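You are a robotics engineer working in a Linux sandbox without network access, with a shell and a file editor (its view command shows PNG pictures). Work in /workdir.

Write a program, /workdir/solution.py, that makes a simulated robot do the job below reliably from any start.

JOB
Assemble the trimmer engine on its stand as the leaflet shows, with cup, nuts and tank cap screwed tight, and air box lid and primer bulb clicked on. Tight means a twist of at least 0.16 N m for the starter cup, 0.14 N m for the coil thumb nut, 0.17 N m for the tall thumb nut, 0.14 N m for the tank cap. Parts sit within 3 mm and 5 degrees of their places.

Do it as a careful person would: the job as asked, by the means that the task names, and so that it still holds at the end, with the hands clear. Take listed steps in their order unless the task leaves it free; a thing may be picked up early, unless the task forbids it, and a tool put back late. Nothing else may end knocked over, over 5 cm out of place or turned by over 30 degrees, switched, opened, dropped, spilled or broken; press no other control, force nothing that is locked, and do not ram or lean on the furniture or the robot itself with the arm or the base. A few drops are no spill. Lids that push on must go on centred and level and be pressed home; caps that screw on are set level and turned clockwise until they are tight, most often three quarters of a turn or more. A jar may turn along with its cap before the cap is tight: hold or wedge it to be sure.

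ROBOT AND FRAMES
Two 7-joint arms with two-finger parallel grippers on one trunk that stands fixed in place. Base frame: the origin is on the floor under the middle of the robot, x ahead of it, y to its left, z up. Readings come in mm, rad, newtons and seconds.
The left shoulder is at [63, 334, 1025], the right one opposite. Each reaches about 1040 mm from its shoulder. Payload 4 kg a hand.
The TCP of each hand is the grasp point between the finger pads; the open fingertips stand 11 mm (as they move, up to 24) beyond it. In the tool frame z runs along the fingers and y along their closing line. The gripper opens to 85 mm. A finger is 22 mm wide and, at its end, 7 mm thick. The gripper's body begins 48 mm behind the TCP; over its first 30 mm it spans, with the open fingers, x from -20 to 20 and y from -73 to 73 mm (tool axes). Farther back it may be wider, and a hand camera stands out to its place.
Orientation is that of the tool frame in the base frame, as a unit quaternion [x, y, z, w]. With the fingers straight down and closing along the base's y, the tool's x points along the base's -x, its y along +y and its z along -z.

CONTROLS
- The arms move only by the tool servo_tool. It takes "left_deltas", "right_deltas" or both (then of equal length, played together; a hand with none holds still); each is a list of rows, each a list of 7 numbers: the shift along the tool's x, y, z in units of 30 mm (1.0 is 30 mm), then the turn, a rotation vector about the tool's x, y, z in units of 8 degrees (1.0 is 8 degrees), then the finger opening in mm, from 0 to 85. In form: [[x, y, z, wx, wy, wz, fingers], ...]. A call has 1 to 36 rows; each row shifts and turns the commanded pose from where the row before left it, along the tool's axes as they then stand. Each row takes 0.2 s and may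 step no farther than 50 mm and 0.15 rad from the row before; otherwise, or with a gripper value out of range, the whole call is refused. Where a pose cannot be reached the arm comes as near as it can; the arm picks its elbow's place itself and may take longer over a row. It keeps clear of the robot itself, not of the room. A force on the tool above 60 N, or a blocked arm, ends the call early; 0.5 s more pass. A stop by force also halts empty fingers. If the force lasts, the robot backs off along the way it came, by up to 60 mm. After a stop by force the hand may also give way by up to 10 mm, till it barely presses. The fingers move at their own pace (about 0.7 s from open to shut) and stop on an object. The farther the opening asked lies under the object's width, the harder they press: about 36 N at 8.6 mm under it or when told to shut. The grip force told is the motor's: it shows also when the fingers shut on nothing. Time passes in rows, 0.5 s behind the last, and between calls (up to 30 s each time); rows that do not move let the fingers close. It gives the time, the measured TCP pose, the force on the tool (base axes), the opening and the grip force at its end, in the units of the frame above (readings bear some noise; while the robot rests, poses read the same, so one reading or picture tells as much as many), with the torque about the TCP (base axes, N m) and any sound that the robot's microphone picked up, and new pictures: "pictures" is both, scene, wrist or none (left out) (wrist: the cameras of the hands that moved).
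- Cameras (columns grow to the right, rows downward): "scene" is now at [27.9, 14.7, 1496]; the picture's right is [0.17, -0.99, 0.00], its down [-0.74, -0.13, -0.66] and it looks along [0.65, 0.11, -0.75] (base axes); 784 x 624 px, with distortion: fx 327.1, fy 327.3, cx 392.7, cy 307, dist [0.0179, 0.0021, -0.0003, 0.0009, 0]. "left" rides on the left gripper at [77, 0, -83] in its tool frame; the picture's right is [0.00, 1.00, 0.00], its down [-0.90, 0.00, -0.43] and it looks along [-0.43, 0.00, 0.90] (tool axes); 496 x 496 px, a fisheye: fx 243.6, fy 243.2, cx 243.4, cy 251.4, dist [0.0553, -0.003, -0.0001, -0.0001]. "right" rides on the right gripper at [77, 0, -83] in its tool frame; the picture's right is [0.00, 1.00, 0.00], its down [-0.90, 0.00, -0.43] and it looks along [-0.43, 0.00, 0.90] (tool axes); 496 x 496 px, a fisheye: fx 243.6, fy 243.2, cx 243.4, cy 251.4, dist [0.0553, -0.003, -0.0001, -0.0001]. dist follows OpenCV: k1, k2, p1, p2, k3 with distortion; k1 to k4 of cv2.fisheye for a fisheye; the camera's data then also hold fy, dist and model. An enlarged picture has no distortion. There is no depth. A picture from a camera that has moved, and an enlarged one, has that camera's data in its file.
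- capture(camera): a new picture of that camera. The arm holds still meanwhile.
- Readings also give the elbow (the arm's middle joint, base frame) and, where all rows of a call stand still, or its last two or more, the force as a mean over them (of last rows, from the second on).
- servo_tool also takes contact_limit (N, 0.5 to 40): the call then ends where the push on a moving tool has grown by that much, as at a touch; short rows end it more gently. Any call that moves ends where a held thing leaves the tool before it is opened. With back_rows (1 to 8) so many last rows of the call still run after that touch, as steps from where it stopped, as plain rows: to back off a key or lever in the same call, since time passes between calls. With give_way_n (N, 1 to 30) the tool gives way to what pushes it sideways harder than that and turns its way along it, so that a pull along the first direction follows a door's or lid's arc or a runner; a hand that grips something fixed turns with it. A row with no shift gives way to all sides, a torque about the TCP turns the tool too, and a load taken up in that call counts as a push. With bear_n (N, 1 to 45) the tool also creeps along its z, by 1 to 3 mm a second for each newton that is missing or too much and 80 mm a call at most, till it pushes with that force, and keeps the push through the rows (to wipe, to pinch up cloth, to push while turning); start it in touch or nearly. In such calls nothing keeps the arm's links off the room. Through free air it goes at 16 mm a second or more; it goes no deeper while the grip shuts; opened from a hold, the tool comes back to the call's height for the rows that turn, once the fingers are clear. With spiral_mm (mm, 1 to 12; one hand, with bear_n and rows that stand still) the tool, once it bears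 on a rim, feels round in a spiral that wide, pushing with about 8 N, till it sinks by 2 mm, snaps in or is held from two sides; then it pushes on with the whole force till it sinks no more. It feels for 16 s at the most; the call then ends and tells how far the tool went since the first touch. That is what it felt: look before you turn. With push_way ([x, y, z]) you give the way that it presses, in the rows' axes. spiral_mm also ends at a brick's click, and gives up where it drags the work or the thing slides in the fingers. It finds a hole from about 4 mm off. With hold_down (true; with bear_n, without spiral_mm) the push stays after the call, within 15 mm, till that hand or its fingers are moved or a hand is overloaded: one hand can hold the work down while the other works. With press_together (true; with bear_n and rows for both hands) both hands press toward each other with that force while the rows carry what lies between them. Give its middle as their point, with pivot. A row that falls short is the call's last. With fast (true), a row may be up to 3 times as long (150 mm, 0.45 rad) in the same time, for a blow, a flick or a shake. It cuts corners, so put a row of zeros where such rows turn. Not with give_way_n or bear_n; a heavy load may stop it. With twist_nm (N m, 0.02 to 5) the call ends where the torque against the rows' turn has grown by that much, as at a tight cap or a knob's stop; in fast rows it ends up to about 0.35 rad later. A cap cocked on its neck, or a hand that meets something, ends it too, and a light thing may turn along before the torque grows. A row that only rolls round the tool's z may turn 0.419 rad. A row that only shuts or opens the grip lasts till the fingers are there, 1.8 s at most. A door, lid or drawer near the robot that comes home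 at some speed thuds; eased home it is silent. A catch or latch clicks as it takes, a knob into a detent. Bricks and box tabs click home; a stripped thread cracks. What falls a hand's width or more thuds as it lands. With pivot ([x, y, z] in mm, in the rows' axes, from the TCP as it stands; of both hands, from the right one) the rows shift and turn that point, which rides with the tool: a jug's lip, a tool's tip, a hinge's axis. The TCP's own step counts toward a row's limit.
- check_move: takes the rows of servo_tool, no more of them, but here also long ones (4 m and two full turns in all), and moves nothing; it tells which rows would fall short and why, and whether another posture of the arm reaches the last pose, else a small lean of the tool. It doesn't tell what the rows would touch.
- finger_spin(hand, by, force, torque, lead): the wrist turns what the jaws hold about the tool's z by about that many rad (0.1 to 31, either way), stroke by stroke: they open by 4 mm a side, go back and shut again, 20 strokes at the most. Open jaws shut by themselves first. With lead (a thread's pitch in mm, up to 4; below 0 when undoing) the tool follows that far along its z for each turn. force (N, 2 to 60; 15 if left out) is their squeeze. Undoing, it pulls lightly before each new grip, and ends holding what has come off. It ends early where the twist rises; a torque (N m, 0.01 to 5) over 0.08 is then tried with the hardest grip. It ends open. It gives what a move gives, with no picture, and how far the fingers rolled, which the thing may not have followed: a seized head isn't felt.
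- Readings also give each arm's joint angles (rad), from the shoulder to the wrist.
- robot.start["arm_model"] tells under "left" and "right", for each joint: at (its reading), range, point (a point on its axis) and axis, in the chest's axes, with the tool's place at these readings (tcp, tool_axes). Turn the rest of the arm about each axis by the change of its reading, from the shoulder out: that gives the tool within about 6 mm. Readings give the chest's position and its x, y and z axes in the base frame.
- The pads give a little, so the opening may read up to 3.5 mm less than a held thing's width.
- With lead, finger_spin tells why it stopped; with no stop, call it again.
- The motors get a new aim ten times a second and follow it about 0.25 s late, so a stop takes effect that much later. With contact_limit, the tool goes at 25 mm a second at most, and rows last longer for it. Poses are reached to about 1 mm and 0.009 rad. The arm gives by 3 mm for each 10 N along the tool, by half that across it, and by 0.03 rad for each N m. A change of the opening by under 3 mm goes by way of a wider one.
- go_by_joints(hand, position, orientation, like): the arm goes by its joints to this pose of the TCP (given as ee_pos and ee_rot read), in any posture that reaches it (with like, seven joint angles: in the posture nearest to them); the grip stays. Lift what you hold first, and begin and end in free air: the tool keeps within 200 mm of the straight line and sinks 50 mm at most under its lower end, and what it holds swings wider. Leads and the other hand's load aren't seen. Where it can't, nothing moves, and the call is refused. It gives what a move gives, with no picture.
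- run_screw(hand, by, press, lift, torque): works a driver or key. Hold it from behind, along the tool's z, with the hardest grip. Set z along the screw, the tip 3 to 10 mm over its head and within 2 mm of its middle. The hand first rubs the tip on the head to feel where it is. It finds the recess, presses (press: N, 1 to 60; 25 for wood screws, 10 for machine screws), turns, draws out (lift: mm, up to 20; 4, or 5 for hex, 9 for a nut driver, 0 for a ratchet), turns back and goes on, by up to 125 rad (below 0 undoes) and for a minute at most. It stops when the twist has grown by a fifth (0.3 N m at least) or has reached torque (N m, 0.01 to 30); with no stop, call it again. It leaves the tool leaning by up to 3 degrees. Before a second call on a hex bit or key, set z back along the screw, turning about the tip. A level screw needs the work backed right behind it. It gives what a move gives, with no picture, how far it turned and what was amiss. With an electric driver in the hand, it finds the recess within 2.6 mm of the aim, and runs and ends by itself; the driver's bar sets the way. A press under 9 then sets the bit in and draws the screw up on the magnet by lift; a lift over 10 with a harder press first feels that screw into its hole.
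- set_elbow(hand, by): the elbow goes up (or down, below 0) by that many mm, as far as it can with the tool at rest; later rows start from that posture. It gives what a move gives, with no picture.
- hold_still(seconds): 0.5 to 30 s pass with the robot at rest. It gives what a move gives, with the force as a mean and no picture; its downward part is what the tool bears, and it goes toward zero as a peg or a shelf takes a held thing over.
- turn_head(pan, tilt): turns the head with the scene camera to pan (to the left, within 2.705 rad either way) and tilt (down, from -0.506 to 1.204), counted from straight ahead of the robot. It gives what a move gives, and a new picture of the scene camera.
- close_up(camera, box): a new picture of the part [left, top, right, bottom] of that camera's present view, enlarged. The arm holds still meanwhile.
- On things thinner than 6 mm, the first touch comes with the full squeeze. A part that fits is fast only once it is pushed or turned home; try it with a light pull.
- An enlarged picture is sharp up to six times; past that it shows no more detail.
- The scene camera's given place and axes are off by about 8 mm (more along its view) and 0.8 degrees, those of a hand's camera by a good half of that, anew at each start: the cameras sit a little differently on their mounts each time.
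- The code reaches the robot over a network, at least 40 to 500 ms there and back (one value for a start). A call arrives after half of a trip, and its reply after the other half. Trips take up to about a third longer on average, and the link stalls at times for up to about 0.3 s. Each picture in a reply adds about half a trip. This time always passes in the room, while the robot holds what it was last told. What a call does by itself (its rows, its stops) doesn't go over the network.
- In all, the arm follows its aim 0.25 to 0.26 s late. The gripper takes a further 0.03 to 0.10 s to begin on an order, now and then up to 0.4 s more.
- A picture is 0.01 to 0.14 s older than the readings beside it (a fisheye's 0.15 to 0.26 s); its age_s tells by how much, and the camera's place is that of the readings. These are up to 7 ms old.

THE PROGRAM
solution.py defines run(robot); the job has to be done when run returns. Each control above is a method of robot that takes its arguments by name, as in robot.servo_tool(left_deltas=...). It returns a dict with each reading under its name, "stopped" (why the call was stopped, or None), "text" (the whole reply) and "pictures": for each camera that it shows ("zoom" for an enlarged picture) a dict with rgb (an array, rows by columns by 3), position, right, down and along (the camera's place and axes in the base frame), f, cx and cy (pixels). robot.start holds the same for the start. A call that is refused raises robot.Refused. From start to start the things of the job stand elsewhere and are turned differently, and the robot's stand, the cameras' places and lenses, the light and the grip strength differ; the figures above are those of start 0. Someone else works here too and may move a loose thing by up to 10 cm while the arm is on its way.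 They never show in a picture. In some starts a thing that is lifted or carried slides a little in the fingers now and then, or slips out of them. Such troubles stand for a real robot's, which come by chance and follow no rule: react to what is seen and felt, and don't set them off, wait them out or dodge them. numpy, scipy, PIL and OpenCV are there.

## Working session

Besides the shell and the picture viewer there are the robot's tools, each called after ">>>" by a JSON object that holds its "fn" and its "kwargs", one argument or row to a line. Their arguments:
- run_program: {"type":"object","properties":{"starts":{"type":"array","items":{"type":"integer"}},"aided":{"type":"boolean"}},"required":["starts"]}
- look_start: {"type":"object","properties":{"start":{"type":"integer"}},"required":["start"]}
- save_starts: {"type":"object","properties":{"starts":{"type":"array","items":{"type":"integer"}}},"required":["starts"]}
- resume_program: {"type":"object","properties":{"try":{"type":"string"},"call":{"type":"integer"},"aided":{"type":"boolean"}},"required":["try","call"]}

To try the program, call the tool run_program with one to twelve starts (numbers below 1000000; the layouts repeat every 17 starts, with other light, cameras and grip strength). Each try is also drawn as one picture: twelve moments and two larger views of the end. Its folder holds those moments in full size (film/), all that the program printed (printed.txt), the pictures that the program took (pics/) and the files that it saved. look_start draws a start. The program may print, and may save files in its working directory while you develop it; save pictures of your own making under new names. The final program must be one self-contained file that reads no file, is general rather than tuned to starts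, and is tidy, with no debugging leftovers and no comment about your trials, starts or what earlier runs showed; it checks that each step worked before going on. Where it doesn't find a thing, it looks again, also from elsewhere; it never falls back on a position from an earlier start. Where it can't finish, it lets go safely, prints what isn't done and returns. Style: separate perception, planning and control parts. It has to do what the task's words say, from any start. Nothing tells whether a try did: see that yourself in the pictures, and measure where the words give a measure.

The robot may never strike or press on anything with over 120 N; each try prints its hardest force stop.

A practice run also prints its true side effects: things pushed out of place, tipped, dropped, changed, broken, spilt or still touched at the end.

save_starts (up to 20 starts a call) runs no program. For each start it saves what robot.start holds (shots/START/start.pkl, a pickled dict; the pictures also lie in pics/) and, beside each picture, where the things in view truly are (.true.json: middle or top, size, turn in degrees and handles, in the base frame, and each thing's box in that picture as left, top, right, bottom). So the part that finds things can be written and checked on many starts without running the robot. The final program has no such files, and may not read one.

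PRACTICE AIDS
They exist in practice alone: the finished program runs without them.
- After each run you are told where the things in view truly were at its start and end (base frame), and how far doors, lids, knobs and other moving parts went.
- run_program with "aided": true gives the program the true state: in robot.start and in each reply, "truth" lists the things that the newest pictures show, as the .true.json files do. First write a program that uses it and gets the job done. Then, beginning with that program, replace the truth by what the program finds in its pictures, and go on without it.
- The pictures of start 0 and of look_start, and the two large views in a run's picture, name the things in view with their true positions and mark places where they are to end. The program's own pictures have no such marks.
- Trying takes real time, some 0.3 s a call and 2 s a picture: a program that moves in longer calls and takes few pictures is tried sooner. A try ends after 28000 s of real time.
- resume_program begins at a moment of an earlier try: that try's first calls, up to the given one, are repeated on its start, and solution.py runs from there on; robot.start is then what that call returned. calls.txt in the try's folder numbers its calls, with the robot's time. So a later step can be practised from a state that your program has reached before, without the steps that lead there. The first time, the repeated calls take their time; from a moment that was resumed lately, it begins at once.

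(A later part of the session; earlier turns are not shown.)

```bash
cd /workdir/runs/015_start0; cat notes.txt; grep -A14 set_elbow calls.log | grep -v "force\|gap\|moment\|chest\|head pan" | head -24; ls v*
```

```text
7: view [-2.6 -0.80 -1.6] [0.19 0.63 -0.28 1.4 0.28 0.70 -0.21] [0.61 1.4 0.68]
11: view [1.9 -0.26 -1.3] [-0.19 0.89 -0.15 1.3 -0.78 1.0 1.8] [0.88 1.3 0.85]
14: view [0.02 0.44 1.5] [0.64 0.67 0.46 1.7 -0.77 0.41 0.65] [0.64 1.7 0.32]
18: view [0.20 0.48 -1.0] [0.97 0.88 0.32 1.3 0.65 0.95 -1.8] [0.87 1.3 0.84]
19: calibrated left [-3.1 3.7 5.7 -0.15 -0.00 -0.15] [694.5 100.0 739.4] 0.31 0.93
20: travelled [1.8 -2.8 -1.7] [-0.50 0.35 0.21 1.8 -0.09 0.88 0.05] -3.09
22: view [0.84 -1.1 -0.49] [0.40 0.82 -0.35 1.1 0.35 0.88 -0.20] [0.79 1.1 0.85]
25: view [-0.75 1.5 0.69] [1.1 1.0 0.34 0.91 0.52 1.1 -1.6] [1.0 0.90 1.0]
28: view [0.53 -1.8 0.12] [0.37 0.83 -0.36 1.3 0.53 0.53 -0.39] [0.79 1.4 0.47]
32: view [-0.08 0.78 -2.0] [-0.07 1.1 -0.65 0.88 -0.18 1.0 1.4] [1.0 0.89 1.0]
33: calibrated right [2.0 -1.1 1.3 -0.06 0.01 0.16] [694.4 100.2 739.8] -0.04 0.92
34: travelled [-2.2 0.60 0.00] [-0.48 0.34 0.25 1.8 -0.11 0.87 0.07] 4.52
37: == state 0 call 37
37: flywheel left
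38: travelled [-2.0 0.61 -0.06] [-0.04 0.69 -0.02 1.7 0.02 0.66 0.01] 2.09
39: seen [-0.19 0.68] 0.00 0.77
41: down None [-0.44 1.3 0.24]
43: gripped 33.00 [0.14 -0.22 0.07] [1.9 -0.21 -0.64 0.14 -0.05 0.14] 0.85
44: travelled [1.5 -1.9 1.7] [0.34 0.89 -0.04 0.94 0.06 1.2 -0.22] 3.87
45: hold [0.22 0.11 -0.43 0.08 -0.36 0.00] 0.86 33.00
46: aimed None at [-0.24 0.51 43.6 0.12 0.00 0.34] F [-0.14 -0.25 -3.0] M [-0.03 0.03 0.01] 33.00
47: lowered None at [0.39 0.23 0.31 -0.09 -0.13 0.21] F [-0.25 -2.0 3.1] M [-0.08 0.04 -0.01] 33.00
50: released [0.21 0.30 1.1 0.17 0.28 0.00] 0.90
50: == state 1 call 50
50: starter cup left
51: travelled [1.5 0.78 1.3] [0.14 0.64 -0.05 1.8 0.07 0.53 -0.06] 3.49
52: seen [0.77 0.18] 0.00 0.90
54: down None [-0.02 1.1 0.75]
56: gripped 36.10 [0.25 -0.12 0.10] [0.10 -0.40 -0.98 -0.27 -0.23 -0.37] 0.97
57: travelled [-0.88 -0.87 0.45] [0.44 0.93 0.13 0.91 -0.02 1.2 -0.72] -4.68
58: hold [0.36 0.04 -0.47 -0.02 1.3 -0.00] 0.91 36.10
60: aimed None at [0.01 -0.03 16.6 -0.08 0.03 -0.28] F [-0.10 -0.03 -0.80] M [0.02 -0.01 -0.01] 36.10
61: lowered stopped in row 6 (left hand): the force on the tool changed  at [0.05 -0.58 4.8 -0.19 0.07 -0.29] F [0.20 -0.20 -0.60] M [0.00 -0.03 0.00] 36.10
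61: == state cup call 61
#10 set_elbow {'hand': 'left', 'by': 300}
time_s: 34.1
left_ee_pos: [698.5, 186.9, 900.4]
left_ee_rot: [0.734, -0.567, 0.297, 0.227]
left_joint angles: [-0.187, 0.885, -0.148, 1.265, -0.78, 1.014, 1.848]
left_elbow: [378.2, 396.6, 1292.6]
left hand out of reach, approached as far as the arm can: row 1
right_ee_pos: [429.8, -620.0, 959.7]
right_ee_rot: [0.936, -0.34, 0.082, 0.03]
--
#17 set_elbow {'hand': 'left', 'by': 300}
time_s: 49.4
left_ee_pos: [638.9, 28.8, 900.8]
left_ee_rot: [0.885, 0.276, 0.358, -0.112]
left_joint angles: [0.972, 0.88, 0.314, 1.292, 0.648, 0.948, -1.766]
left_elbow: [248.1, 64.7, 1290.2]
left hand out of reach, approached as far as the arm can: row 1
right_ee_pos: [429.8, -620.0, 959.6]
right_ee_rot: [0.936, -0.34, 0.081, 0.03]
--
#31 set_elbow {'hand': 'right', 'by': 300}
time_s: 85.8
left_ee_pos: [431.4, 616.8, 957.8]
left_ee_rot: [0.936, 0.34, 0.082, -0.03]
v008.pkl
v012.pkl
v015.pkl
v019.pkl
v023.pkl
v026.pkl
v029.pkl
v033.pkl
v039.pkl
v043.pkl
v045.pkl
v050.pkl
v052.pkl
v056.pkl
v058.pkl
```

```bash
cd /workdir/dev; ls; wc -l src/*.py harness.py x1.py; cat harness.py x1.py build.py
```

```text
base.py
build.py
cal1.py
cal2.py
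cal3.py
cal4.py
cal5_cam.pkl
cal5_mix.pkl
cal5_tool.pkl
cal_a.pkl
cal_all.pkl
data0.py
fitparts.py
fitstand.py
geo.py
harness.py
layouts.pkl
m.png
m1.png
m2.png
mont.py
offline.py
src
survey.py
t.py
tfind.py
tplan.py
x1.py
x_survey.py
  230 src/a_geometry.py
  184 src/b_models.py
  195 src/c_view.py
  144 src/d_finding.py
   84 src/e_reach.py
  105 src/f_plan.py
  149 src/g_arm.py
  183 src/h_skills.py
   49 harness.py
    8 x1.py
 1331 total


# ---- dev harness ----
import pickle, copyreg, traceback, time as _time
np.set_printoptions(suppress=True, precision=2, linewidth=200)
def fmt(a):
    if isinstance(a,(float,np.floating)): return '%.2f'%a
    if isinstance(a,np.ndarray): return '['+' '.join('%.2f'%v if abs(v)<1 else '%.1f'%v for v in a.ravel())+']'
    return str(a)
def note(*a):
    line='%d: '%Spy.count+' '.join(fmt(x) for x in a)
    open('notes.txt','a').write(line+'\n')
class Spy:
    count=0; robot=None; pics=0
    def __getattr__(self,name):
        if name.startswith('__'): raise AttributeError(name)
        f=getattr(Spy.robot,name)
        if not callable(f) or isinstance(f,type): return f
        def call(**k):
            r=f(**k); Spy.count+=1
            brief={a:(('%d rows'%len(b)) if a.endswith('deltas') else b) for a,b in k.items() if a not in('pictures',)}
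            open('calls.log','a').write('#%d %s %s\n%s\n'%(Spy.count,name,brief,r.get('text','')))
            return r
        return call
def _ids():
    g=globals(); d={id(v):k for k,v in g.items() if (isinstance(v,type) and v.__module__==Spy.__module__) or isinstance(v,(Kind,Shape))}
    d.update({id(s):'STEPS[%d]'%i for i,s in enumerate(STEPS)}); d.update({id(s.kind.shape):'STEPS[%d].kind.shape'%i for i,s in enumerate(STEPS)}); return d
def save_state(name,obj):
    ids=_ids()
    class P(pickle.Pickler):
        def persistent_id(self,o): return 'Spy()' if isinstance(o,Spy) else None
        def reducer_override(self,o):
            if id(o) in ids: return (eval,('__import__("builtins")._G.get(%r) or eval(%r,__import__("builtins")._G)'%(ids[id(o)],ids[id(o)]),))
            return NotImplemented
    with open(f'state_{name}.pkl','wb') as f: P(f).dump((Spy.count,obj))
    note('== state',name,'call',Spy.count)
def load_state(run,name):
    import glob,builtins
    builtins._G=globals()
    d=glob.glob(f'/workdir/runs/{run}')[0]
    class U(pickle.Unpickler):
        def persistent_load(self,p): return Spy()
    Spy.count,obj=U(open(f'{d}/state_{name}.pkl','rb')).load(); return obj
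_look=Arm.look
def _logged_look(self,target,radius):
    v=_look(self,target,radius)
    pickle.dump(dict(rgb=v.rgb,f=v.focal,cx=v.centre[0],cy=v.centre[1],pose=v.pose,tool=self.pose,gap=self.gap),open('v%03d.pkl'%Spy.count,'wb'))
    return v
Arm.look=_logged_look
def run(robot):
    Spy.robot=robot
    place=Workplace(Spy()); place.get_ready(); save_state('0',place)
    for i,part in enumerate(place.parts[:2]):
        h=Handling(place,part); note(part.kind.name,h.plan.side)
        h.pick(); h.carry(); h.insert()
        if i==0: h.release(); save_state('1',place)
    save_state('cup',(place,h.hold,h.plan))
import sys,glob
src=''.join(open(f).read() for f in sorted(glob.glob('/workdir/dev/src/*.py')))
for t in sys.argv[1:]: src+='\n\n'+open('/workdir/dev/'+t).read()
open('/workdir/solution.py','w').write(src)
compile(src,'solution.py','exec')
```

```bash
cd /workdir/dev; cat src/a_geometry.py src/b_models.py
```

```text
import math
from dataclasses import dataclass
from functools import cached_property, lru_cache
from itertools import product
from operator import itemgetter

import cv2
import numpy as np
from scipy.spatial.transform import Rotation

# ======================================================================
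# Geometry: poses are 4x4 matrices, lengths are in mm, angles in degrees
# ======================================================================

UP = np.array([0.0, 0.0, 1.0])
first = itemgetter(0)


def frame(position=(0, 0, 0), rotation=None):
    pose = np.eye(4)
    pose[:3, 3] = position
    if rotation is not None:
        pose[:3, :3] = rotation
    return pose


def shift(x=0.0, y=0.0, z=0.0):
    return frame((x, y, z))


def turn(axis, degrees):
    return frame(rotation=Rotation.from_euler(axis, degrees, degrees=True).as_matrix())


def twist(six):
    """Pose from a shift and a rotation vector in degrees."""
    return frame(six[:3], Rotation.from_rotvec(np.radians(six[3:])).as_matrix())


def untwist(pose):
    return np.r_[pose[:3, 3], np.degrees(Rotation.from_matrix(pose[:3, :3]).as_rotvec())]


def inverse(pose):
    return frame(-pose[:3, :3].T @ pose[:3, 3], pose[:3, :3].T)


def apply(pose, points):
    return np.asarray(points, float) @ pose[:3, :3].T + pose[:3, 3]


def unit(vectors):
    return vectors / np.maximum(np.linalg.norm(vectors, axis=-1, keepdims=True), 1e-9)


def wrap(degrees, period=360.0):
    return (degrees + period / 2) % period - period / 2


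def heading(pose):
    return math.degrees(math.atan2(pose[1, 0], pose[0, 0]))


def lean(pose):
    """Angle between a pose's z axis and the vertical."""
    return math.degrees(math.acos(np.clip(pose[2, 2], -1, 1)))


def flat(x, y, z, yaw=0.0):
    return shift(x, y, z) @ turn('z', yaw)


def box_distance(a, b):
    """Signed distance from a box, given how far beyond its faces a point lies along two axes."""
    return np.sqrt(np.maximum(a, 0) ** 2 + np.maximum(b, 0) ** 2) + np.minimum(np.maximum(a, b), 0)


class Slab:
    """An upright box with rounded corners; a cylinder when the corners take it all.

    `edges` names the outlines that show in pictures: t(op), b(ottom) and the s(ides).
    `soft` is the radius of the bottom and the top edge. A `hole` is cut out of its shape.
    """

    def __init__(self, length, width, corner, bottom, top, at=(0, 0), soft=(0.0, 0.0),
                 edges='tbs', hole=False, pose=None):
        self.core = np.array([length / 2 - corner, width / 2 - corner])
        self.corner, self.bottom, self.top = corner, bottom, top
        self.soft, self.edges, self.hole = soft, edges, hole
        self.pose = shift(*at) @ (np.eye(4) if pose is None else pose)
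        self.back = inverse(self.pose)

    def outline(self, z, spacing):
        """Points and outward normals round the slab at a height."""
        least = 5 if not self.core.any() else 1 if self.corner > 1.6 else 0
        per_corner = int(np.clip(round(self.corner * math.pi / 2 / spacing), least, 14))
        centres, angles = [], []
        signs = np.array([(1, 1), (-1, 1), (-1, -1), (1, -1), (1, 1)])
        for k in range(4):
            count = min(round(2 * self.core[k % 2] / spacing), 24)
            share = np.r_[np.zeros(per_corner), (np.arange(count) + 0.5) / max(count, 1)][:, None]
            centres.append((signs[k] * (1 - share) + signs[k + 1] * share) * self.core)
            angles.append(k + np.r_[(np.arange(per_corner) + 0.5) / max(per_corner, 1), np.ones(count)])
        angles = np.concatenate(angles) * math.pi / 2
        normals = np.c_[np.cos(angles), np.sin(angles), np.zeros(len(angles))]
        points = np.c_[np.vstack(centres), np.full(len(angles), z)] + self.corner * normals
        return apply(self.pose, points), normals @ self.pose[:3, :3].T

    def flanks(self, eye, spacing):
        """Points and tangents of the two lines where the side turns away from an eye."""
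        eye = apply(self.back, eye)
        low, high = self.bottom + self.soft[0], self.top - self.soft[1]
        count = int(np.clip(round((high - low) / spacing), 1, 10))
        z = low + (high - low) * (np.arange(count) + 0.5) / count
        points, tangents = [], []
        for side in (1, -1):
            centre = np.zeros(2)
            for _ in range(3):
                way = eye[:2] - centre
                cosine = self.corner / max(math.hypot(*way), 1e-6)
                angle = math.atan2(way[1], way[0]) + side * math.acos(min(cosine, 1))
                normal = np.array([math.cos(angle), math.sin(angle)])
                centre = np.sign(normal) * self.core
            points.append(np.c_[np.tile(centre + self.corner * normal, (count, 1)), z])
            tangents.append(np.tile(UP * (cosine < 0.8), (count, 1)))
        return apply(self.pose, np.vstack(points)), np.vstack(tangents) @ self.pose[:3, :3].T


def rod(diameter, bottom, top, **options):
    return Slab(diameter, diameter, diameter / 2, bottom, top, **options)


def bore(diameter, bottom, top, **options):
    return rod(diameter, bottom, top, **{'edges': 'tb', 'hole': True, **options})


def mark(length, width, corner, z, **options):
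    """A flat marking on a level face."""
    return Slab(length, width, corner, z - 0.1, z + 0.1, edges='t', **options)


class Shape:
    """A solid made of slabs, with the edges by which it is seen."""

    def __init__(self, *slabs, spacing=2.5):
        self.slabs, self.spacing = slabs, spacing
        self.solids = [s for s in slabs if not s.hole]
        self.hollow = np.array([s.hole for s in slabs])
        self.backs = np.array([s.back[:3] for s in slabs]).transpose(1, 2, 0)
        self.measures = np.array([(*s.core, s.corner, s.bottom, s.top, *s.soft) for s in slabs]).T
        rims = [np.zeros((0, 11))]
        for slab in slabs:
            for name, z, soft, way in (('b', slab.bottom, slab.soft[0], -1), ('t', slab.top, slab.soft[1], 1)):
                if name in slab.edges:
                    points, normals = slab.outline(z, spacing)
                    axes = np.tile(way * slab.pose[:3, 2], (len(points), 1))
                    free = self._free(slab, points - 0.3 * soft * (normals + axes))
                    rims.append(np.c_[points, normals, axes, np.full(len(points), soft), free])
        self.rims = np.vstack(rims)
        self.hulls = [np.vstack([s.outline(z, 6.0)[0] for z in (s.bottom, s.top)]) for s in self.solids]
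        self.skin = np.vstack(self.hulls)
        low, high = self.skin.min(axis=0), self.skin.max(axis=0)
        self.middle, self.height = (low + high) / 2, high[2]
        self.size = float(np.linalg.norm(self.skin - self.middle, axis=1).max())

    @cached_property
    def cloud(self):
        """Points all over the sides and the underside."""
        points = []
        for slab in self.solids:
            spacing = 3.0 + 0.03 * max(slab.core.max(), slab.corner)
            layers = np.linspace(slab.bottom, slab.top, int((slab.top - slab.bottom) / 14) + 2)
            points += [slab.outline(z, spacing)[0] for z in layers]
            rim = points[-len(layers)]
            rings = int((slab.core.min() + slab.corner) / 7)
            points += [(rim + (rim.mean(axis=0) - rim) * k / rings)[::k] for k in range(1, rings + 1)]
        return np.vstack(points)

    def _free(self, slab, points):
        """Which of a slab's edge points are not merged into other slabs."""
        others = [s is not slab and s.hole == slab.hole and s.top - s.bottom > 0.3 for s in self.slabs]
        return np.all(self._distances(points)[:, others] > 0.05, axis=1)

    def _distances(self, points):
        """Signed distances of points (rows) from the slabs (columns)."""
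        length, width, corner, bottom, top, soft_bottom, soft_top = self.measures
        x, y, z = points @ self.backs[:, :3] + self.backs[:, 3:]
        x, y = np.abs(x) - length, np.abs(y) - width
        under, over = bottom + soft_bottom - z, z - top + soft_top
        soft, ends = np.where(under > over, soft_bottom, soft_top), np.maximum(under, over)
        return box_distance(box_distance(x, y) + soft - corner, ends) - soft

    def distance(self, points):
        """Signed distance of points from the surface."""
        each = self._distances(points)
        return np.maximum(each[:, ~self.hollow].min(axis=1), 0.25 - each[:, self.hollow].min(axis=1, initial=1e9))

    def contour(self, eye):
        """All edge points and tangents as seen from an eye, and which of them are real edges."""
        corners, out, axes, soft, free = np.split(self.rims, [3, 6, 9, 10], axis=1)
        ways = eye - corners + soft * (out + axes)
        sideways, endways = (ways * out).sum(axis=1), (ways * axes).sum(axis=1)
        grazing = sideways * endways < 0
        angle = np.where(grazing, np.arctan2(np.abs(sideways), np.abs(endways)), math.pi / 4)[:, None]
        points = [corners + soft * ((np.cos(angle) - 1) * out + (np.sin(angle) - 1) * axes)]
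        tangents = [np.cross(axes, out)]
        real = [(free[:, 0] > 0) & (grazing | (soft[:, 0] <= 1.0))]
        for slab in self.solids:
            if 's' in slab.edges:
                on, along = slab.flanks(eye, self.spacing)
                points.append(on)
                tangents.append(along)
                real.append(along.any(axis=1))
        return np.vstack(points), np.vstack(tangents), np.concatenate(real)

    def hides(self, points, eye, margin=-0.15):
        """Which points this shape hides from an eye; both are given in the shape's frame."""
        ways = unit(eye - points)
        nearest = ((self.middle - points) * ways).sum(axis=1)
        miss = np.linalg.norm(points + nearest[:, None] * ways - self.middle, axis=1)
        half = np.sqrt(np.maximum((self.size + abs(margin)) ** 2 - miss ** 2, 0))
        gone, end = np.maximum(nearest - half, 0.6), np.minimum(nearest + half, np.linalg.norm(eye - points, axis=1))
        hidden = np.zeros(len(points), bool)
        open_ = np.flatnonzero(gone < end)
        while len(open_):
            room = self.distance(points[open_] + gone[open_, None] * ways[open_]) - margin
            hidden[open_] = room < 0
            gone[open_] += np.maximum(room, np.minimum(0.6 + 0.1 * gone[open_], 3))
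            open_ = open_[(room >= 0) & (gone[open_] < end[open_])]
        return hidden


# ======================================================================
# What the leaflet and the kit say: shapes, grips and the order of assembly
# ======================================================================

def pair(make):
    return [make(1), make(-1)]


# The stand's frame: origin on the bench under the crankshaft, x toward the cylinder, z up.
PLATE = Slab(235, 320, 1.5, 0, 7.5, at=(47.5, 5), edges='t')
STAND = Shape(
    PLATE,
    *[rod(6.8, 0, 8.2, at=(47.5 + a * 107.2, 5 + b * 149.9), edges='t') for a in (1, -1) for b in (1, -1)],
    rod(90, 7, 55, edges=''),
    rod(112.7, 54, 60, soft=(0, 0.5), edges='t'),
    Slab(97.3, 94.6, 14, 54, 60, at=(48.65, 0), soft=(0, 0.5), edges='t'),
    Slab(20, 148, 10, 54, 60, edges=''),
    rod(37.9, 59, 60.6, edges='t'),
    *[rod(7.6, 59, 60.9, at=(a * 21.2, b * 30.8), edges='t') for a in (1, -1) for b in (1, -1)],
    rod(19.2, 59, 62.7, edges='t'),
    rod(12, 59, 91.1, soft=(0, 1), edges='s'),
    rod(8, 90, 104.2, soft=(0, 1.2), edges=''),
    *pair(lambda s: rod(5, 59, 92.3, at=(62, s * 26), soft=(0, 1), edges='s')),
    *pair(lambda s: rod(12, 59, 108.7, at=(0, s * 64), soft=(0, 0.8), edges='s')),
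    *pair(lambda s: rod(6, 108, 130.5, at=(0, s * 64), soft=(0, 1), edges='')),
    Slab(44, 60, 2, 7, 62, at=(120.5, 0), edges=''),
    Slab(60, 14, 5, 26, 42, at=(145, 0), edges=''),
    Slab(58, 46, 6, 7, 50, at=(66, 62), edges=''),
    Slab(35.3, 33.2, 3, 25, 50.6, at=(65.4, -70.5), soft=(2, 2), edges='t'),
    Slab(60.8, 48.8, 5, 7, 54.2, at=(66, -116), soft=(0, 0.5), edges='t'),
    Slab(55.1, 43.3, 3, 46.2, 54.3, at=(66, -116), hole=True, edges=''),
    Slab(60, 28, 1, 7, 12, at=(10, -116), edges=''),
    rod(23.4, 7, 46.3, at=(-4, -116), soft=(0, 0.6), edges='ts'),
    rod(7.7, 46, 53.3, at=(-4, -116), soft=(0, 1.5), edges='ts'),
    Slab(135.5, 26.4, 2, 7, 20, at=(20, 121.7), soft=(0, 0.8), edges='t'),
    Slab(24, 80, 2, 7, 18, at=(0, 75), edges=''),
    *pair(lambda s: rod(6, 19, 35.8, at=(20 + s * 54, 121.7), soft=(0, 1.2), edges='s')),
    spacing=4)

LEAFLET = Shape(Slab(302, 421, 0.5, -2, 0, pose=turn('y', -59.5) @ shift(151), edges='t'),
                Slab(150, 421, 0.5, 0, 3, at=(75, 0), edges=''), spacing=10)

# Colours against that of the bench, as logarithms: lightness, red over green, green over blue.
METAL, WHITE, GREY, SLATE, BLACK = (0.05, -0.03, 0), (0.45, -0.02, 0), (-0.5, -0.02, -0.03), (-0.85, -0.05, -0.14), (-1.35, -0.03, -0.06)
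BEIGE, CREAM, GOLD, BRASS = (-0.1, 0.02, 0.04), (0, 0.03, 0.19), (-0.42, 0.1, 0.6), (-0.32, 0.19, 0.79)
YELLOW, ORANGE, BLUE, TEAL = (-0.35, 0.2, 1.65), (-0.28, 0.36, 0.75), (-0.41, -0.62, -0.56), (-0.37, -0.72, -0.13)


@dataclass(frozen=True)
class Grip:
    """Where the pads take a part: the width there, the height of the fingertips' lowest corner
    and of the top of the gripped face, the hand's heading on the part (None: any), the point
    between the pads, and how far that lies off their middle toward the camera's side."""
    width: float
    low: float
    high: float
    heading: float = None
    at: tuple = (0.0, 0.0)
    aside: float = 0.0


@dataclass(frozen=True, eq=False)
class Kind:
    """A sort of part. Its frame is at its foot, turned as on the stand.

    `period` is the turn after which it looks the same again (0: round).
    """
    name: str
    shape: Shape
    colour: tuple
    period: float
    grips: tuple


def thumb_nut(stem, shoulder, head, height, hole):
    return Shape(rod(stem, 0, shoulder + 1, edges='bs'), rod(head, shoulder, height, soft=(0.5, 0.5)),
                 bore(hole, 0, height), spacing=1.5)


FLYWHEEL = Kind('flywheel', Shape(
    rod(87.6, 0, 11.3, soft=(0.5, 0.5)), rod(78, 1, 17, edges=''),
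    rod(33.9, 1, 28.6, soft=(0, 0.5), edges='ts'), bore(13.2, 0, 28.6, edges='t')), METAL, 0, (Grip(34, 19, 28),))
CUP = Kind('starter cup', Shape(
    rod(35, 0, 16.3, soft=(0.5, 0.5)), bore(28.9, 5.7, 16.3, edges='t'), bore(9.9, 0, 5.6), spacing=1.5),
    GOLD, 0, (Grip(35, 3, 16),))
SPACER = Kind('coil spacer', Shape(
    rod(14, 0, 10, soft=(0.3, 0.3)), bore(5.7, 0, 10), spacing=1.2), WHITE, 0, (Grip(14, 1.5, 10, aside=-2), Grip(14, 1.5, 10, aside=5)))
COIL = Kind('ignition coil', Shape(
    Slab(17.9, 69.4, 4, 0, 8.6, soft=(0.3, 0.3)),
    Slab(33, 21.6, 3, 0, 19.3, at=(5.1, 0), soft=(2, 2)), mark(29, 17.6, 1, 19.3, at=(5.1, 0)),
    *pair(lambda s: Slab(20, 8.4, 0.1, 0, 8.6, at=(-9, s * 16.5))),
    *pair(lambda s: bore(6.5, 0, 8.6, at=(0, s * 26))), spacing=2),
    SLATE, 360, (Grip(21.6, 10, 18, 0, (3, 0)),))
COIL_NUT = Kind('coil thumb nut', thumb_nut(12.6, 12.8, 19.3, 22, 6.3), BRASS, 0, (Grip(19.6, 12, 22),))
BULB = Kind('primer bulb', Shape(
    rod(20.9, 0, 9, soft=(0.5, 0.5)), rod(19.8, 1, 20.1, soft=(0, 9.85), edges='ts'), spacing=1.5),
    TEAL, 0, (Grip(21, 1.5, 9),))
FILTER = Kind('air filter', Shape(
    Slab(54, 42, 3, 0, 17.9, soft=(0.6, 0.6)), mark(47.2, 35.2, 0.3, 17.9)),
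    ORANGE, 180, (Grip(42, 9.5, 18, 0), Grip(54, 9.5, 18, 90)))
LID = Kind('air box lid', Shape(
    Slab(67.6, 55.5, 9, 0, 20.2, soft=(0.5, 2.5)), *[mark(2.8, 33.8, 1, 20.2, at=(7 * k, 0)) for k in range(-3, 4)]),
    GREY, 180, (Grip(55.5, 6, 18, 0), Grip(67.6, 6, 18, 90)))
MOUNT = Kind('tank mount', Shape(
    rod(20.9, 0, 7.5, soft=(0.5, 0.5)), rod(11.9, 1, 19.2, soft=(0, 1.5), edges='ts'), bore(6.8, 0, 19.2),
    spacing=1.5), BLACK, 0, (Grip(12, 8.5, 18),))
TANK = Kind('fuel tank', Shape(
    Slab(81.3, 55.3, 10, 0, 51.1, soft=(3, 5.4)), rod(30.5, 50, 66, soft=(0, 0.8), edges='s'),
    bore(24.8, 46, 66, edges='t'), Slab(129.7, 22, 11, 0, 5.3, soft=(0.3, 0.3)),
    *pair(lambda s: bore(13.1, 0, 5.3, at=(s * 54, 0)))),
    CREAM, 180, (Grip(55.3, 22, 46, 0), Grip(31, 53, 66)))
CAP = Kind('tank cap', Shape(rod(40.6, 0, 18.5, soft=(0.5, 2)), spacing=1.5), YELLOW, 0, (Grip(41, 4, 17),))
COVER = Kind('fan cover', Shape(
    rod(105.7, 0, 52.9, soft=(0.3, 1.5)), Slab(93.7, 87.7, 12, 0, 52.9, at=(46.85, 0), soft=(0.3, 1.5)),
    rod(54.2, 52, 62.4, soft=(0, 0.8), edges='ts'), bore(44.1, 0, 62.4, edges='t'),
    Slab(17.9, 145.6, 8.95, 48.4, 52.9, soft=(0.3, 1)), *pair(lambda s: bore(7.2, 48.4, 52.9, at=(0, s * 64))),
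    *[mark(3, 55.6, 1.4, 52.9, at=(59.8 + 8 * k, 0)) for k in range(4)], spacing=3.5),
    BLUE, 360, (Grip(54, 54, 62),))
STARTER = Kind('pull starter', Shape(
    rod(83.6, 0, 18.4, soft=(0.5, 4)), rod(49, 5, 31.7, soft=(0, 2), edges='s'), mark(45, 45, 22.5, 31.7),
    Slab(18.8, 146.6, 9.4, 0, 6, soft=(0.3, 0.3)), *pair(lambda s: bore(7.2, 0, 6, at=(0, s * 64))),
    rod(13.2, -24.2, 24.2, at=(-61.9, 0, 11.6), pose=turn('x', 90), soft=(0.6, 0.6)),
    rod(10.2, -58, -40, at=(0, 0, 11.6), pose=turn('y', 90), edges='s'), spacing=3),
    BEIGE, 360, (Grip(49, 20.5, 30),))
TALL_NUT = Kind('tall thumb nut', thumb_nut(13.4, 16.2, 23.6, 24.8, 6.5), BLACK, 0, (Grip(23.6, 14, 25),))


@dataclass(frozen=True, eq=False)
class Step:
    """A part and its seat on the stand. `entry` is how far above the seat it first meets its pin;
    `fix` is how it is made fast, and `tight` the twist (N m) that a thread needs."""
    kind: Kind
    seat: tuple
    entry: float
    fix: str = 'set'
    tight: float = 0.0


STEPS = (
    Step(FLYWHEEL, (0, 0, 62.7), 41.5),
    Step(CUP, (0, 0, 91.3), 13, 'screw', 0.16),
    *pair(lambda s: Step(SPACER, (62, s * 26, 60), 32.3)),
    Step(COIL, (62, 0, 70), 22.3),
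    *pair(lambda s: Step(COIL_NUT, (62, s * 26, 78.6), 13.7, 'screw', 0.14)),
    Step(BULB, (-4, -116, 46.3), 7, 'click'),
    Step(FILTER, (66, -116, 46.2), 8),
    Step(LID, (66, -116, 48), 16, 'click'),
    *pair(lambda s: Step(MOUNT, (20 + s * 54, 121.7, 20), 15.8)),
    Step(TANK, (20, 121.7, 27.5), 11.7),
    Step(CAP, (20, 121.7, 79), 14.5, 'screw', 0.14),
    Step(COVER, (0, 0, 60), 48),
    Step(STARTER, (0, 0, 113), 17.5),
    *pair(lambda s: Step(TALL_NUT, (0, s * 64, 119), 11.5, 'screw', 0.17)),
)


# The hand, in the tool's frame.
CAMERA_MOUNT = shift(77, 0, -83) @ turn('y', -25.5) @ turn('z', 90)
WIDEST = 85.0
PAD_HALF_WIDTH = 11.0


def fingertip(gap):
    """How far the fingertips stand beyond the TCP: they swing forward as they close."""
    return math.sqrt(57.5 ** 2 - (gap / 2 - 5.6) ** 2) - 33.1


@lru_cache(maxsize=None)
def fingers_shape(gap):
    tip, half = fingertip(gap), gap / 2
    knuckle = 58 + gap / 5.5
    return Shape(
        *pair(lambda s: Slab(22, 7, 0.5, tip - 38, tip, at=(0, s * (half + 3.5)), edges='')),
        *pair(lambda s: Slab(20, 13, 0.5, tip - 40, tip - 16, at=(0, s * (half + 6.5)), edges='')),
        *pair(lambda s: Slab(28, 24, 2, tip - 56, tip - 36, at=(0, s * (half + 12)), edges='')),
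        *pair(lambda s: Slab(38, 36, 2, tip - 70, tip - 50, at=(0, s * (half + 16)), edges='')),
        Slab(40, 2 * knuckle, 3, -80, min(tip - 62, -48), edges=''))


HAND_BODY = Shape(
    Slab(76, 130, 20, -150, -78, edges=''), rod(100, -330, -150, edges=''),
    Slab(50, 50, 5, -125, -72, at=(80, 0), edges=''), Slab(50, 100, 10, -200, -140, at=(60, 0), edges=''))
```

```bash
cd /workdir/dev; cat src/c_view.py src/d_finding.py
```

```text
# ======================================================================
# Perception: shapes are found in pictures by their colours and fitted by their edges
# ======================================================================

class View:
    """A picture without distortion and the pose of its camera (x right, y down, z along)."""

    def __init__(self, picture, pose, screens=()):
        self.rgb, self.pose, self.screens = picture['rgb'], pose, list(screens)
        self.focal, self.centre = picture['f'], np.array([picture['cx'], picture['cy']])
        self.size = np.array(self.rgb.shape[1::-1])
        self.tone = cv2.GaussianBlur(np.sqrt(self.rgb.astype(np.float32) + 4) * 16, (0, 0), 0.9)
        self.smaller = {}

    @property
    def eye(self):
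        return self.pose[:3, 3]

    def project(self, points, pose=None):
        local = apply(inverse(self.pose if pose is None else pose), points)
        return self.centre + self.focal * local[..., :2] / np.maximum(local[..., 2:], 1e-3)

    def rays(self, pixels):
        pixels = np.asarray(pixels, float)
        local = np.concatenate([(pixels - self.centre) / self.focal, np.ones_like(pixels[..., :1])], axis=-1)
        return local @ self.pose[:3, :3].T

    def on_level(self, pixels, z):
        """Where the rays of pixels meet a level plane."""
        rays = self.rays(pixels)
        return self.eye + rays * (z - self.eye[2]) / rays[..., 2:]

    def scale(self, point):
        """Pixels for each mm at a point."""
        return self.focal / apply(inverse(self.pose), point)[2]

    def shows(self, pixels, border=3):
        return np.all((pixels > border) & (pixels < self.size - 1 - border), axis=-1)

    def normals(self, points, tangents):
        along = unit(self.project(points + 0.1 * tangents) - self.project(points))
        return np.c_[-along[:, 1], along[:, 0]]

    def edges_near(self, pixels, normals, reach, least=2.2):
        """For each pixel, the offset along its normal to the likeliest edge, and that edge's strength."""
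        steps = np.arange(-math.ceil(reach) - 2, math.ceil(reach) + 2.1, 0.5)
        along = np.c_[normals[:, 1], -normals[:, 0]]
        profile = 0
        for aside in (-1.5, 0, 1.5):
            spots = ((pixels + aside * along)[:, None] + steps[:, None] * normals[:, None]).astype(np.float32)
            profile += cv2.remap(self.tone, spots[..., 0], spots[..., 1], cv2.INTER_CUBIC,
                                 borderMode=cv2.BORDER_REPLICATE) / 3
        slope = np.linalg.norm(profile[:, 2:] - profile[:, :-2], axis=-1) / math.sqrt(3)
        before, here, after, steps = slope[:, :-2], slope[:, 1:-1], slope[:, 2:], steps[2:-2]
        merit = np.where((here >= before) & (here > after) & (here > least),
                         np.sqrt(here) * np.exp(-0.5 * (steps / (0.7 * reach)) ** 2), 0)
        best = np.arange(len(pixels)), merit.argmax(axis=1)
        bend = np.minimum(before[best] - 2 * here[best] + after[best], -1e-6)
        offset = steps[best[1]] + 0.25 * np.clip((before[best] - after[best]) / bend, -1, 1)
        return offset, np.where(merit[best] > 0, here[best], 0)

    def reduced(self, factor):
        factor = min(1.0, 2 ** (round(4 * math.log2(factor)) / 4))
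        if factor not in self.smaller:
            rgb = cv2.resize(self.rgb, None, fx=factor, fy=factor, interpolation=cv2.INTER_AREA)
            cx, cy = (self.centre + 0.5) * factor - 0.5
            self.smaller[factor] = View({'rgb': rgb, 'f': self.focal * factor, 'cx': cx, 'cy': cy}, None, self.screens)
        self.smaller[factor].pose = self.pose
        return self.smaller[factor]

    @cached_property
    def edge_maps(self):
        """For eight directions, how surely an edge runs across that direction near each pixel."""
        dx, dy = (cv2.Sobel(self.tone, cv2.CV_32F, *order, scale=1 / 8) for order in ((1, 0), (0, 1)))
        slopes = [np.linalg.norm(dx * math.cos(k * math.pi / 8) + dy * math.sin(k * math.pi / 8), axis=2)
                  for k in range(8)]
        clean = [np.maximum(slopes[k] - 1.2 * slopes[k - 4] - 1.0, 0) for k in range(8)]
        return np.array([slope / (slope + 6) for slope in clean], np.float32)

    def silhouette(self, things, grow=0, floor=0.0):
        """The pixels that shapes at their poses cover, with all that lies under `floor` raised to it."""
        mask = np.zeros(self.rgb.shape[:2], np.uint8)
        for shape, pose in things:
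            for hull in shape.hulls:
                corners = self.project(np.maximum(apply(pose, hull), (-np.inf, -np.inf, floor)))
                cv2.fillConvexPoly(mask, cv2.convexHull(np.clip(corners, -5000, 5000).round().astype(np.int32)), 1)
        return cv2.dilate(mask, np.ones((2 * grow + 1, 2 * grow + 1))) > 0

    def unscreened(self, points, screens):
        """Which points no other thing hides."""
        seen = np.ones(len(points), bool)
        for shape, pose in screens:
            back = inverse(pose)
            seen[seen] = ~shape.hides(apply(back, points[seen]), apply(back, self.eye), margin=0.4)
        return seen

    def edges_of(self, shape, pose, screens=(), inside=True):
        """A shape's edge points and tangents, in its own frame, that this picture should show."""
        eye = apply(inverse(pose), self.eye)
        points, tangents, seen = shape.contour(eye)
        placed = apply(pose, points)
        if inside:
            seen &= self.shows(self.project(placed))
        seen[seen] = ~shape.hides(points[seen], eye)
        seen[seen] = self.unscreened(placed[seen], [*self.screens, *screens])
        return points[seen], tangents[seen]


def fit_edges(views, shape, model, spreads, reaches, screens=()):
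    """Adjusts numbers until a shape's edges lie on those of the pictures.

    `model(numbers, view)` gives the camera's and the shape's pose; `spreads` says how far each
    number may be from zero, and `reaches` how far (mm) edges are looked for, round by round.
    """
    spreads = np.asarray(spreads, float)
    numbers, free = np.zeros(len(spreads)), np.flatnonzero(spreads)
    given = [view.pose for view in views]
    for reach in reaches:
        rows, misses, weights, widths = [], [], [], []
        for view, camera in zip(views, given):
            view.pose, pose = model(numbers, camera)
            points, tangents = view.edges_of(shape, pose, screens)
            if len(points) < 6:
                continue
            scale = view.scale(apply(pose, points.mean(axis=0)))
            pixels = view.project(apply(pose, points))
            normals = view.normals(apply(pose, points), tangents @ pose[:3, :3].T)
            width = max(2.0, reach * scale)
            offsets, strengths = view.edges_near(pixels, normals, width)
            moved = (model(numbers + 1e-3 * np.eye(len(numbers))[k], camera) for k in free)
            rows.append(np.stack([((view.project(apply(p, points), c) - pixels) * normals).sum(axis=1) / 1e-3
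                                  for c, p in moved], axis=1))
            misses.append(offsets)
            weights.append(np.sqrt(np.minimum(strengths / 10, 1)) / max(1.0, 0.35 * scale))
            widths.append(np.full(len(points), 0.3 * width))
        if not rows:
            break
        rows, misses, weights, widths = np.vstack(rows), *map(np.concatenate, (misses, weights, widths))
        step = np.zeros(len(free))
        for _ in range(8):
            trust = weights / np.sqrt(1 + ((rows @ step - misses) / widths) ** 2)
            step = np.linalg.lstsq(np.vstack([rows * trust[:, None], np.diag(1 / spreads[free])]),
                                   np.r_[misses * trust, -numbers[free] / spreads[free]], rcond=None)[0]
        numbers[free] += step
    for view, camera in zip(views, given):
        view.pose = camera
    return numbers


def fit_pose(views, shape, guess, spreads, reaches=(2.5, 1.5, 0.8, 0.5, 0.5), about=None, screens=()):
    """Fits a shape's pose; `spreads` are its six freedoms along and about the axes of `about`."""
    about = guess if about is None else about
    rest = inverse(about) @ guess
    numbers = fit_edges(views, shape, lambda six, camera: (camera, about @ twist(six) @ rest),
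                        spreads, reaches, screens)
    return about @ twist(numbers) @ rest


def edge_support(view, shape, pose, screens=(), slack=0.45):
    """The share of a shape's visible edges that the picture has in the right place."""
    points, tangents = view.edges_of(shape, pose, screens)
    if len(points) < 12:
        return 0.0
    points, tangents = apply(pose, points), tangents @ pose[:3, :3].T
    slack = max(1.0, slack * view.scale(points.mean(axis=0)))
    offsets, strengths = view.edges_near(view.project(points), view.normals(points, tangents), 1.5 * slack)
    return float(np.mean((np.abs(offsets) < slack) * np.minimum(strengths / 4, 1)))


def match_edges(view, shape, guesses, radius, keep=1):
    """Slides each guessed pose level by up to `radius`; gives the poses whose edges match best."""
    middle = apply(guesses[0], shape.middle)
    small = view.reduced((0.3 + 18 / shape.size) / view.scale(middle))
    span = int(radius * small.scale(middle)) + 1
    border = span + int(2 * shape.size * small.scale(middle))
    maps = np.pad(small.edge_maps, ((0, 0), (border, border), (border, border)), constant_values=0.1)
    results = []
    for guess in guesses:
        points, tangents = small.edges_of(shape, guess, inside=False)
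        points, tangents = apply(guess, points), tangents @ guess[:3, :3].T
        normals = small.normals(points, tangents)
        bins = np.round(np.arctan2(normals[:, 1], normals[:, 0]) * 8 / math.pi).astype(int) % 8
        corners = np.round(small.project(points)).astype(int) + border - span
        usable = np.all((corners >= 0) & (corners + 2 * span < maps.shape[:0:-1]), axis=1)
        if usable.sum() < 12:
            continue
        total = sum(maps[k, v:v + 2 * span + 1, u:u + 2 * span + 1]
                    for k, (u, v) in zip(bins[usable], corners[usable])) / usable.sum()
        _, best, _, place = cv2.minMaxLoc(total)
        centre = points.mean(axis=0)
        moved = small.on_level(small.project(centre) + place - span, centre[2])
        results.append((best, frame(moved - centre) @ guess))
    return [pose for _, pose in sorted(results, key=lambda result: -result[0])[:keep]]


def level_pose(pose):
    return flat(*pose[:3, 3], heading(pose))


def find_stand(view):
    """The stand's pose from a picture that shows its whole red plate, or None."""
    red, green, blue = cv2.split(view.rgb.astype(np.float32) + 8)
    mask = ((red > 1.6 * green) & (blue > 0.8 * green)).astype(np.uint8)
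    count, labels, stats, _ = cv2.connectedComponentsWithStats(mask)
    if count < 2:
        return None
    rows, columns = np.nonzero(labels == 1 + stats[1:, cv2.CC_STAT_AREA].argmax())
    drop = 500.0
    spots = (view.on_level(np.c_[columns, rows], view.eye[2] - drop) - view.eye)[:, :2]
    middle, sides, angle = cv2.minAreaRect(spots.astype(np.float32))
    scale = 2 * (PLATE.core + PLATE.corner).sum() / max(sum(sides), 1)
    plate = flat(*(view.eye + scale * np.r_[middle, -drop]), angle + 90 * (sides[0] > sides[1]))
    poses = [fit_pose([view], STAND, plate @ turn('z', half) @ inverse(PLATE.pose @ shift(z=PLATE.top)),
                      (10, 10, 20, 0, 0, 3), (8, 5, 3, 2, 1.5, 1)) for half in (0, 180)]
    best = max(poses, key=lambda pose: edge_support(view, STAND, pose))
    return best if edge_support(view, STAND, best) > 0.5 else None


def calibrate_hand(views, guess):
    """The error of a hand camera's mount, the stand's pose, and how well the pictures agree with both."""
    guess = match_edges(views[0], STAND, [shift(z=z) @ guess for z in range(-36, 37, 9)], 40)[0]

    def model(numbers, camera):
        return camera @ twist(numbers[:6]), guess @ flat(*numbers[6:])

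    numbers = fit_edges(views, STAND, model, (5, 5, 7, 0.5, 0.5, 0.5, 10, 10, 20, 2), (8, 5, 3, 2, 1.2, 0.8, 0.5, 0.5))
    for view in views:
        view.pose, stand = model(numbers, view.pose)
    return twist(numbers[:6]), stand, min(edge_support(view, STAND, stand) for view in views)


def calibrate_head(view, seen, stand):
    """The error of the scene camera's pose, from where it sees the stand and where that is."""
    rough = inverse(view.pose) @ stand @ inverse(seen) @ view.pose
    numbers = fit_edges([view], STAND, lambda six, camera: (camera @ rough @ twist(six), stand),
                        (8, 8, 12, 0.8, 0.8, 0.8), (3, 2, 1.2, 1, 1))
    return rough @ twist(numbers)


def find_leaflet(view, stand):
    """The pose of the board that carries the leaflet, or None."""
    poses = []
    for y in (-150, 0, 150):
        guesses = [stand @ flat(240, y, 0, yaw) for yaw in range(-24, 25, 3)]
        poses += [fit_pose([view], LEAFLET, pose, (20, 20, 0, 0, 0, 5), (15, 10, 6, 3, 2))
                  for pose in match_edges(view, LEAFLET, guesses, 130, keep=2)]
    best = max(poses, key=lambda pose: edge_support(view, LEAFLET, pose, slack=2.5), default=None)
    return best if best is not None and edge_support(view, LEAFLET, best, slack=2.5) > 0.5 else None


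def likeness(shades, colour):
    spread = 0.08 + 0.2 * math.hypot(*colour[1:])
    return np.exp(-0.5 * (((shades - np.float32(colour)) / np.float32((0.3, spread, spread))) ** 2).sum(axis=-1))


class Search:
    """Looks for parts on the bench in one view."""

    def __init__(self, view, level, fixtures):
        self.view, self.level = view, level
        logs = np.log(cv2.GaussianBlur(view.rgb.astype(np.float32), (0, 0), 0.8) + 12)
        bench = logs[~view.silhouette([*fixtures, *view.screens])]
        red, green, blue = cv2.split(logs - np.median(bench[::7], axis=0) if len(bench) else logs)
        self.shades = np.dstack([(red + green + blue) / 3, red - green, green - blue])
        self.scale = view.scale(view.on_level(view.size / 2, level))

    def spots(self, kind, count, known):
        """Merits and places of spots that have edges and a part's colour over about its size."""
        height, reach = self.level + 0.6 * kind.shape.height, kind.shape.size * self.scale
        free = ~self.view.silhouette([*known, *self.view.screens], grow=2, floor=height)
        near = np.ones((2 * int(3 * self.scale) + 1,) * 2)
        busy = cv2.dilate(free * np.clip(2.5 * self.view.edge_maps.max(axis=0) - 0.5, 0, 1), near)
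        merit = likeness(self.shades, kind.colour) * busy * free
        for _ in range(2):
            merit = cv2.blur(merit, (2 * int(0.55 * reach) + 1,) * 2)
        for _ in range(count):
            _, best, _, pixel = cv2.minMaxLoc(merit)
            if best < 0.06:
                break
            cv2.circle(merit, pixel, int(1.3 * reach), 0, -1)
            yield best, self.view.on_level(pixel, height)

    def quality(self, kind, pose, known):
        """How well the edges and the colour at a pose agree with a part, from 0 to 1."""
        inside = self.view.silhouette([(kind.shape, pose)])
        shown = self.view.shows(self.view.project(apply(pose, kind.shape.skin))).mean()
        if inside.sum() < 20:
            return 0.0
        colour = np.percentile(likeness(self.shades[inside], kind.colour), 75)
        return shown * edge_support(self.view, kind.shape, pose, known) * min(1.0, 2 * colour)

    def examine(self, kind, spot, known):
        """The quality and pose of the best fit of a part near a spot."""
        guesses = [flat(*spot[:2], self.level, yaw) @ shift(*-kind.shape.middle[:2])
                   for yaw in np.arange(0, kind.period or 1, 7.5)]
        poses = [fit_pose([self.view], kind.shape, guess, (4, 4, 0, 0, 0, 6 * bool(kind.period)),
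                          (4, 2.5, 1.5, 1, 1), screens=known)
                 for guess in match_edges(self.view, kind.shape, guesses, 4 + 0.5 * kind.shape.size, keep=3)]
        return max(((self.quality(kind, pose, known), pose) for pose in poses), key=first, default=(0.0, None))


def overlap(one, other):
    """Whether two shapes at their poses run into each other."""
    apart = np.linalg.norm(apply(one[1], one[0].middle) - apply(other[1], other[0].middle))
    if apart > one[0].size + other[0].size:
        return False
    return apart < min(one[0].size, other[0].size) or any(
        a.distance(apply(inverse(at) @ pose, b.skin * 0.8 + b.middle * 0.2)).min() < -1.0
        for (a, at), (b, pose) in ((one, other), (other, one)))


def best_first(fits):
    """The sure fits as they come, then the fair ones by their quality."""
    fair = []
    for fit in fits:
        if fit[0] > 0.7:
            yield fit
        elif fit[0] > 0.55:
            fair.append(fit)
    yield from sorted(fair, key=first, reverse=True)


def find_parts(views, kinds, level, known):
    """Poses on the bench for a list of kinds, with None for those that no view shows."""
    searches = [Search(view, level, known) for view in views]
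    known, poses = list(known), [None] * len(kinds)
    for kind in sorted(dict.fromkeys(kinds), key=lambda kind: -kind.shape.size):
        wanted = [k for k, other in enumerate(kinds) if other is kind]
        spots = [(*spot, search) for search in searches for spot in search.spots(kind, len(wanted) + 4, known)]
        for _, pose in best_first(search.examine(kind, spot, known)
                                  for _, spot, search in sorted(spots, key=first, reverse=True)):
            if not any(overlap((kind.shape, pose), thing) for thing in known):
                poses[wanted.pop(0)] = pose
                known.append((kind.shape, pose))
            if not wanted:
                break
    return poses
```

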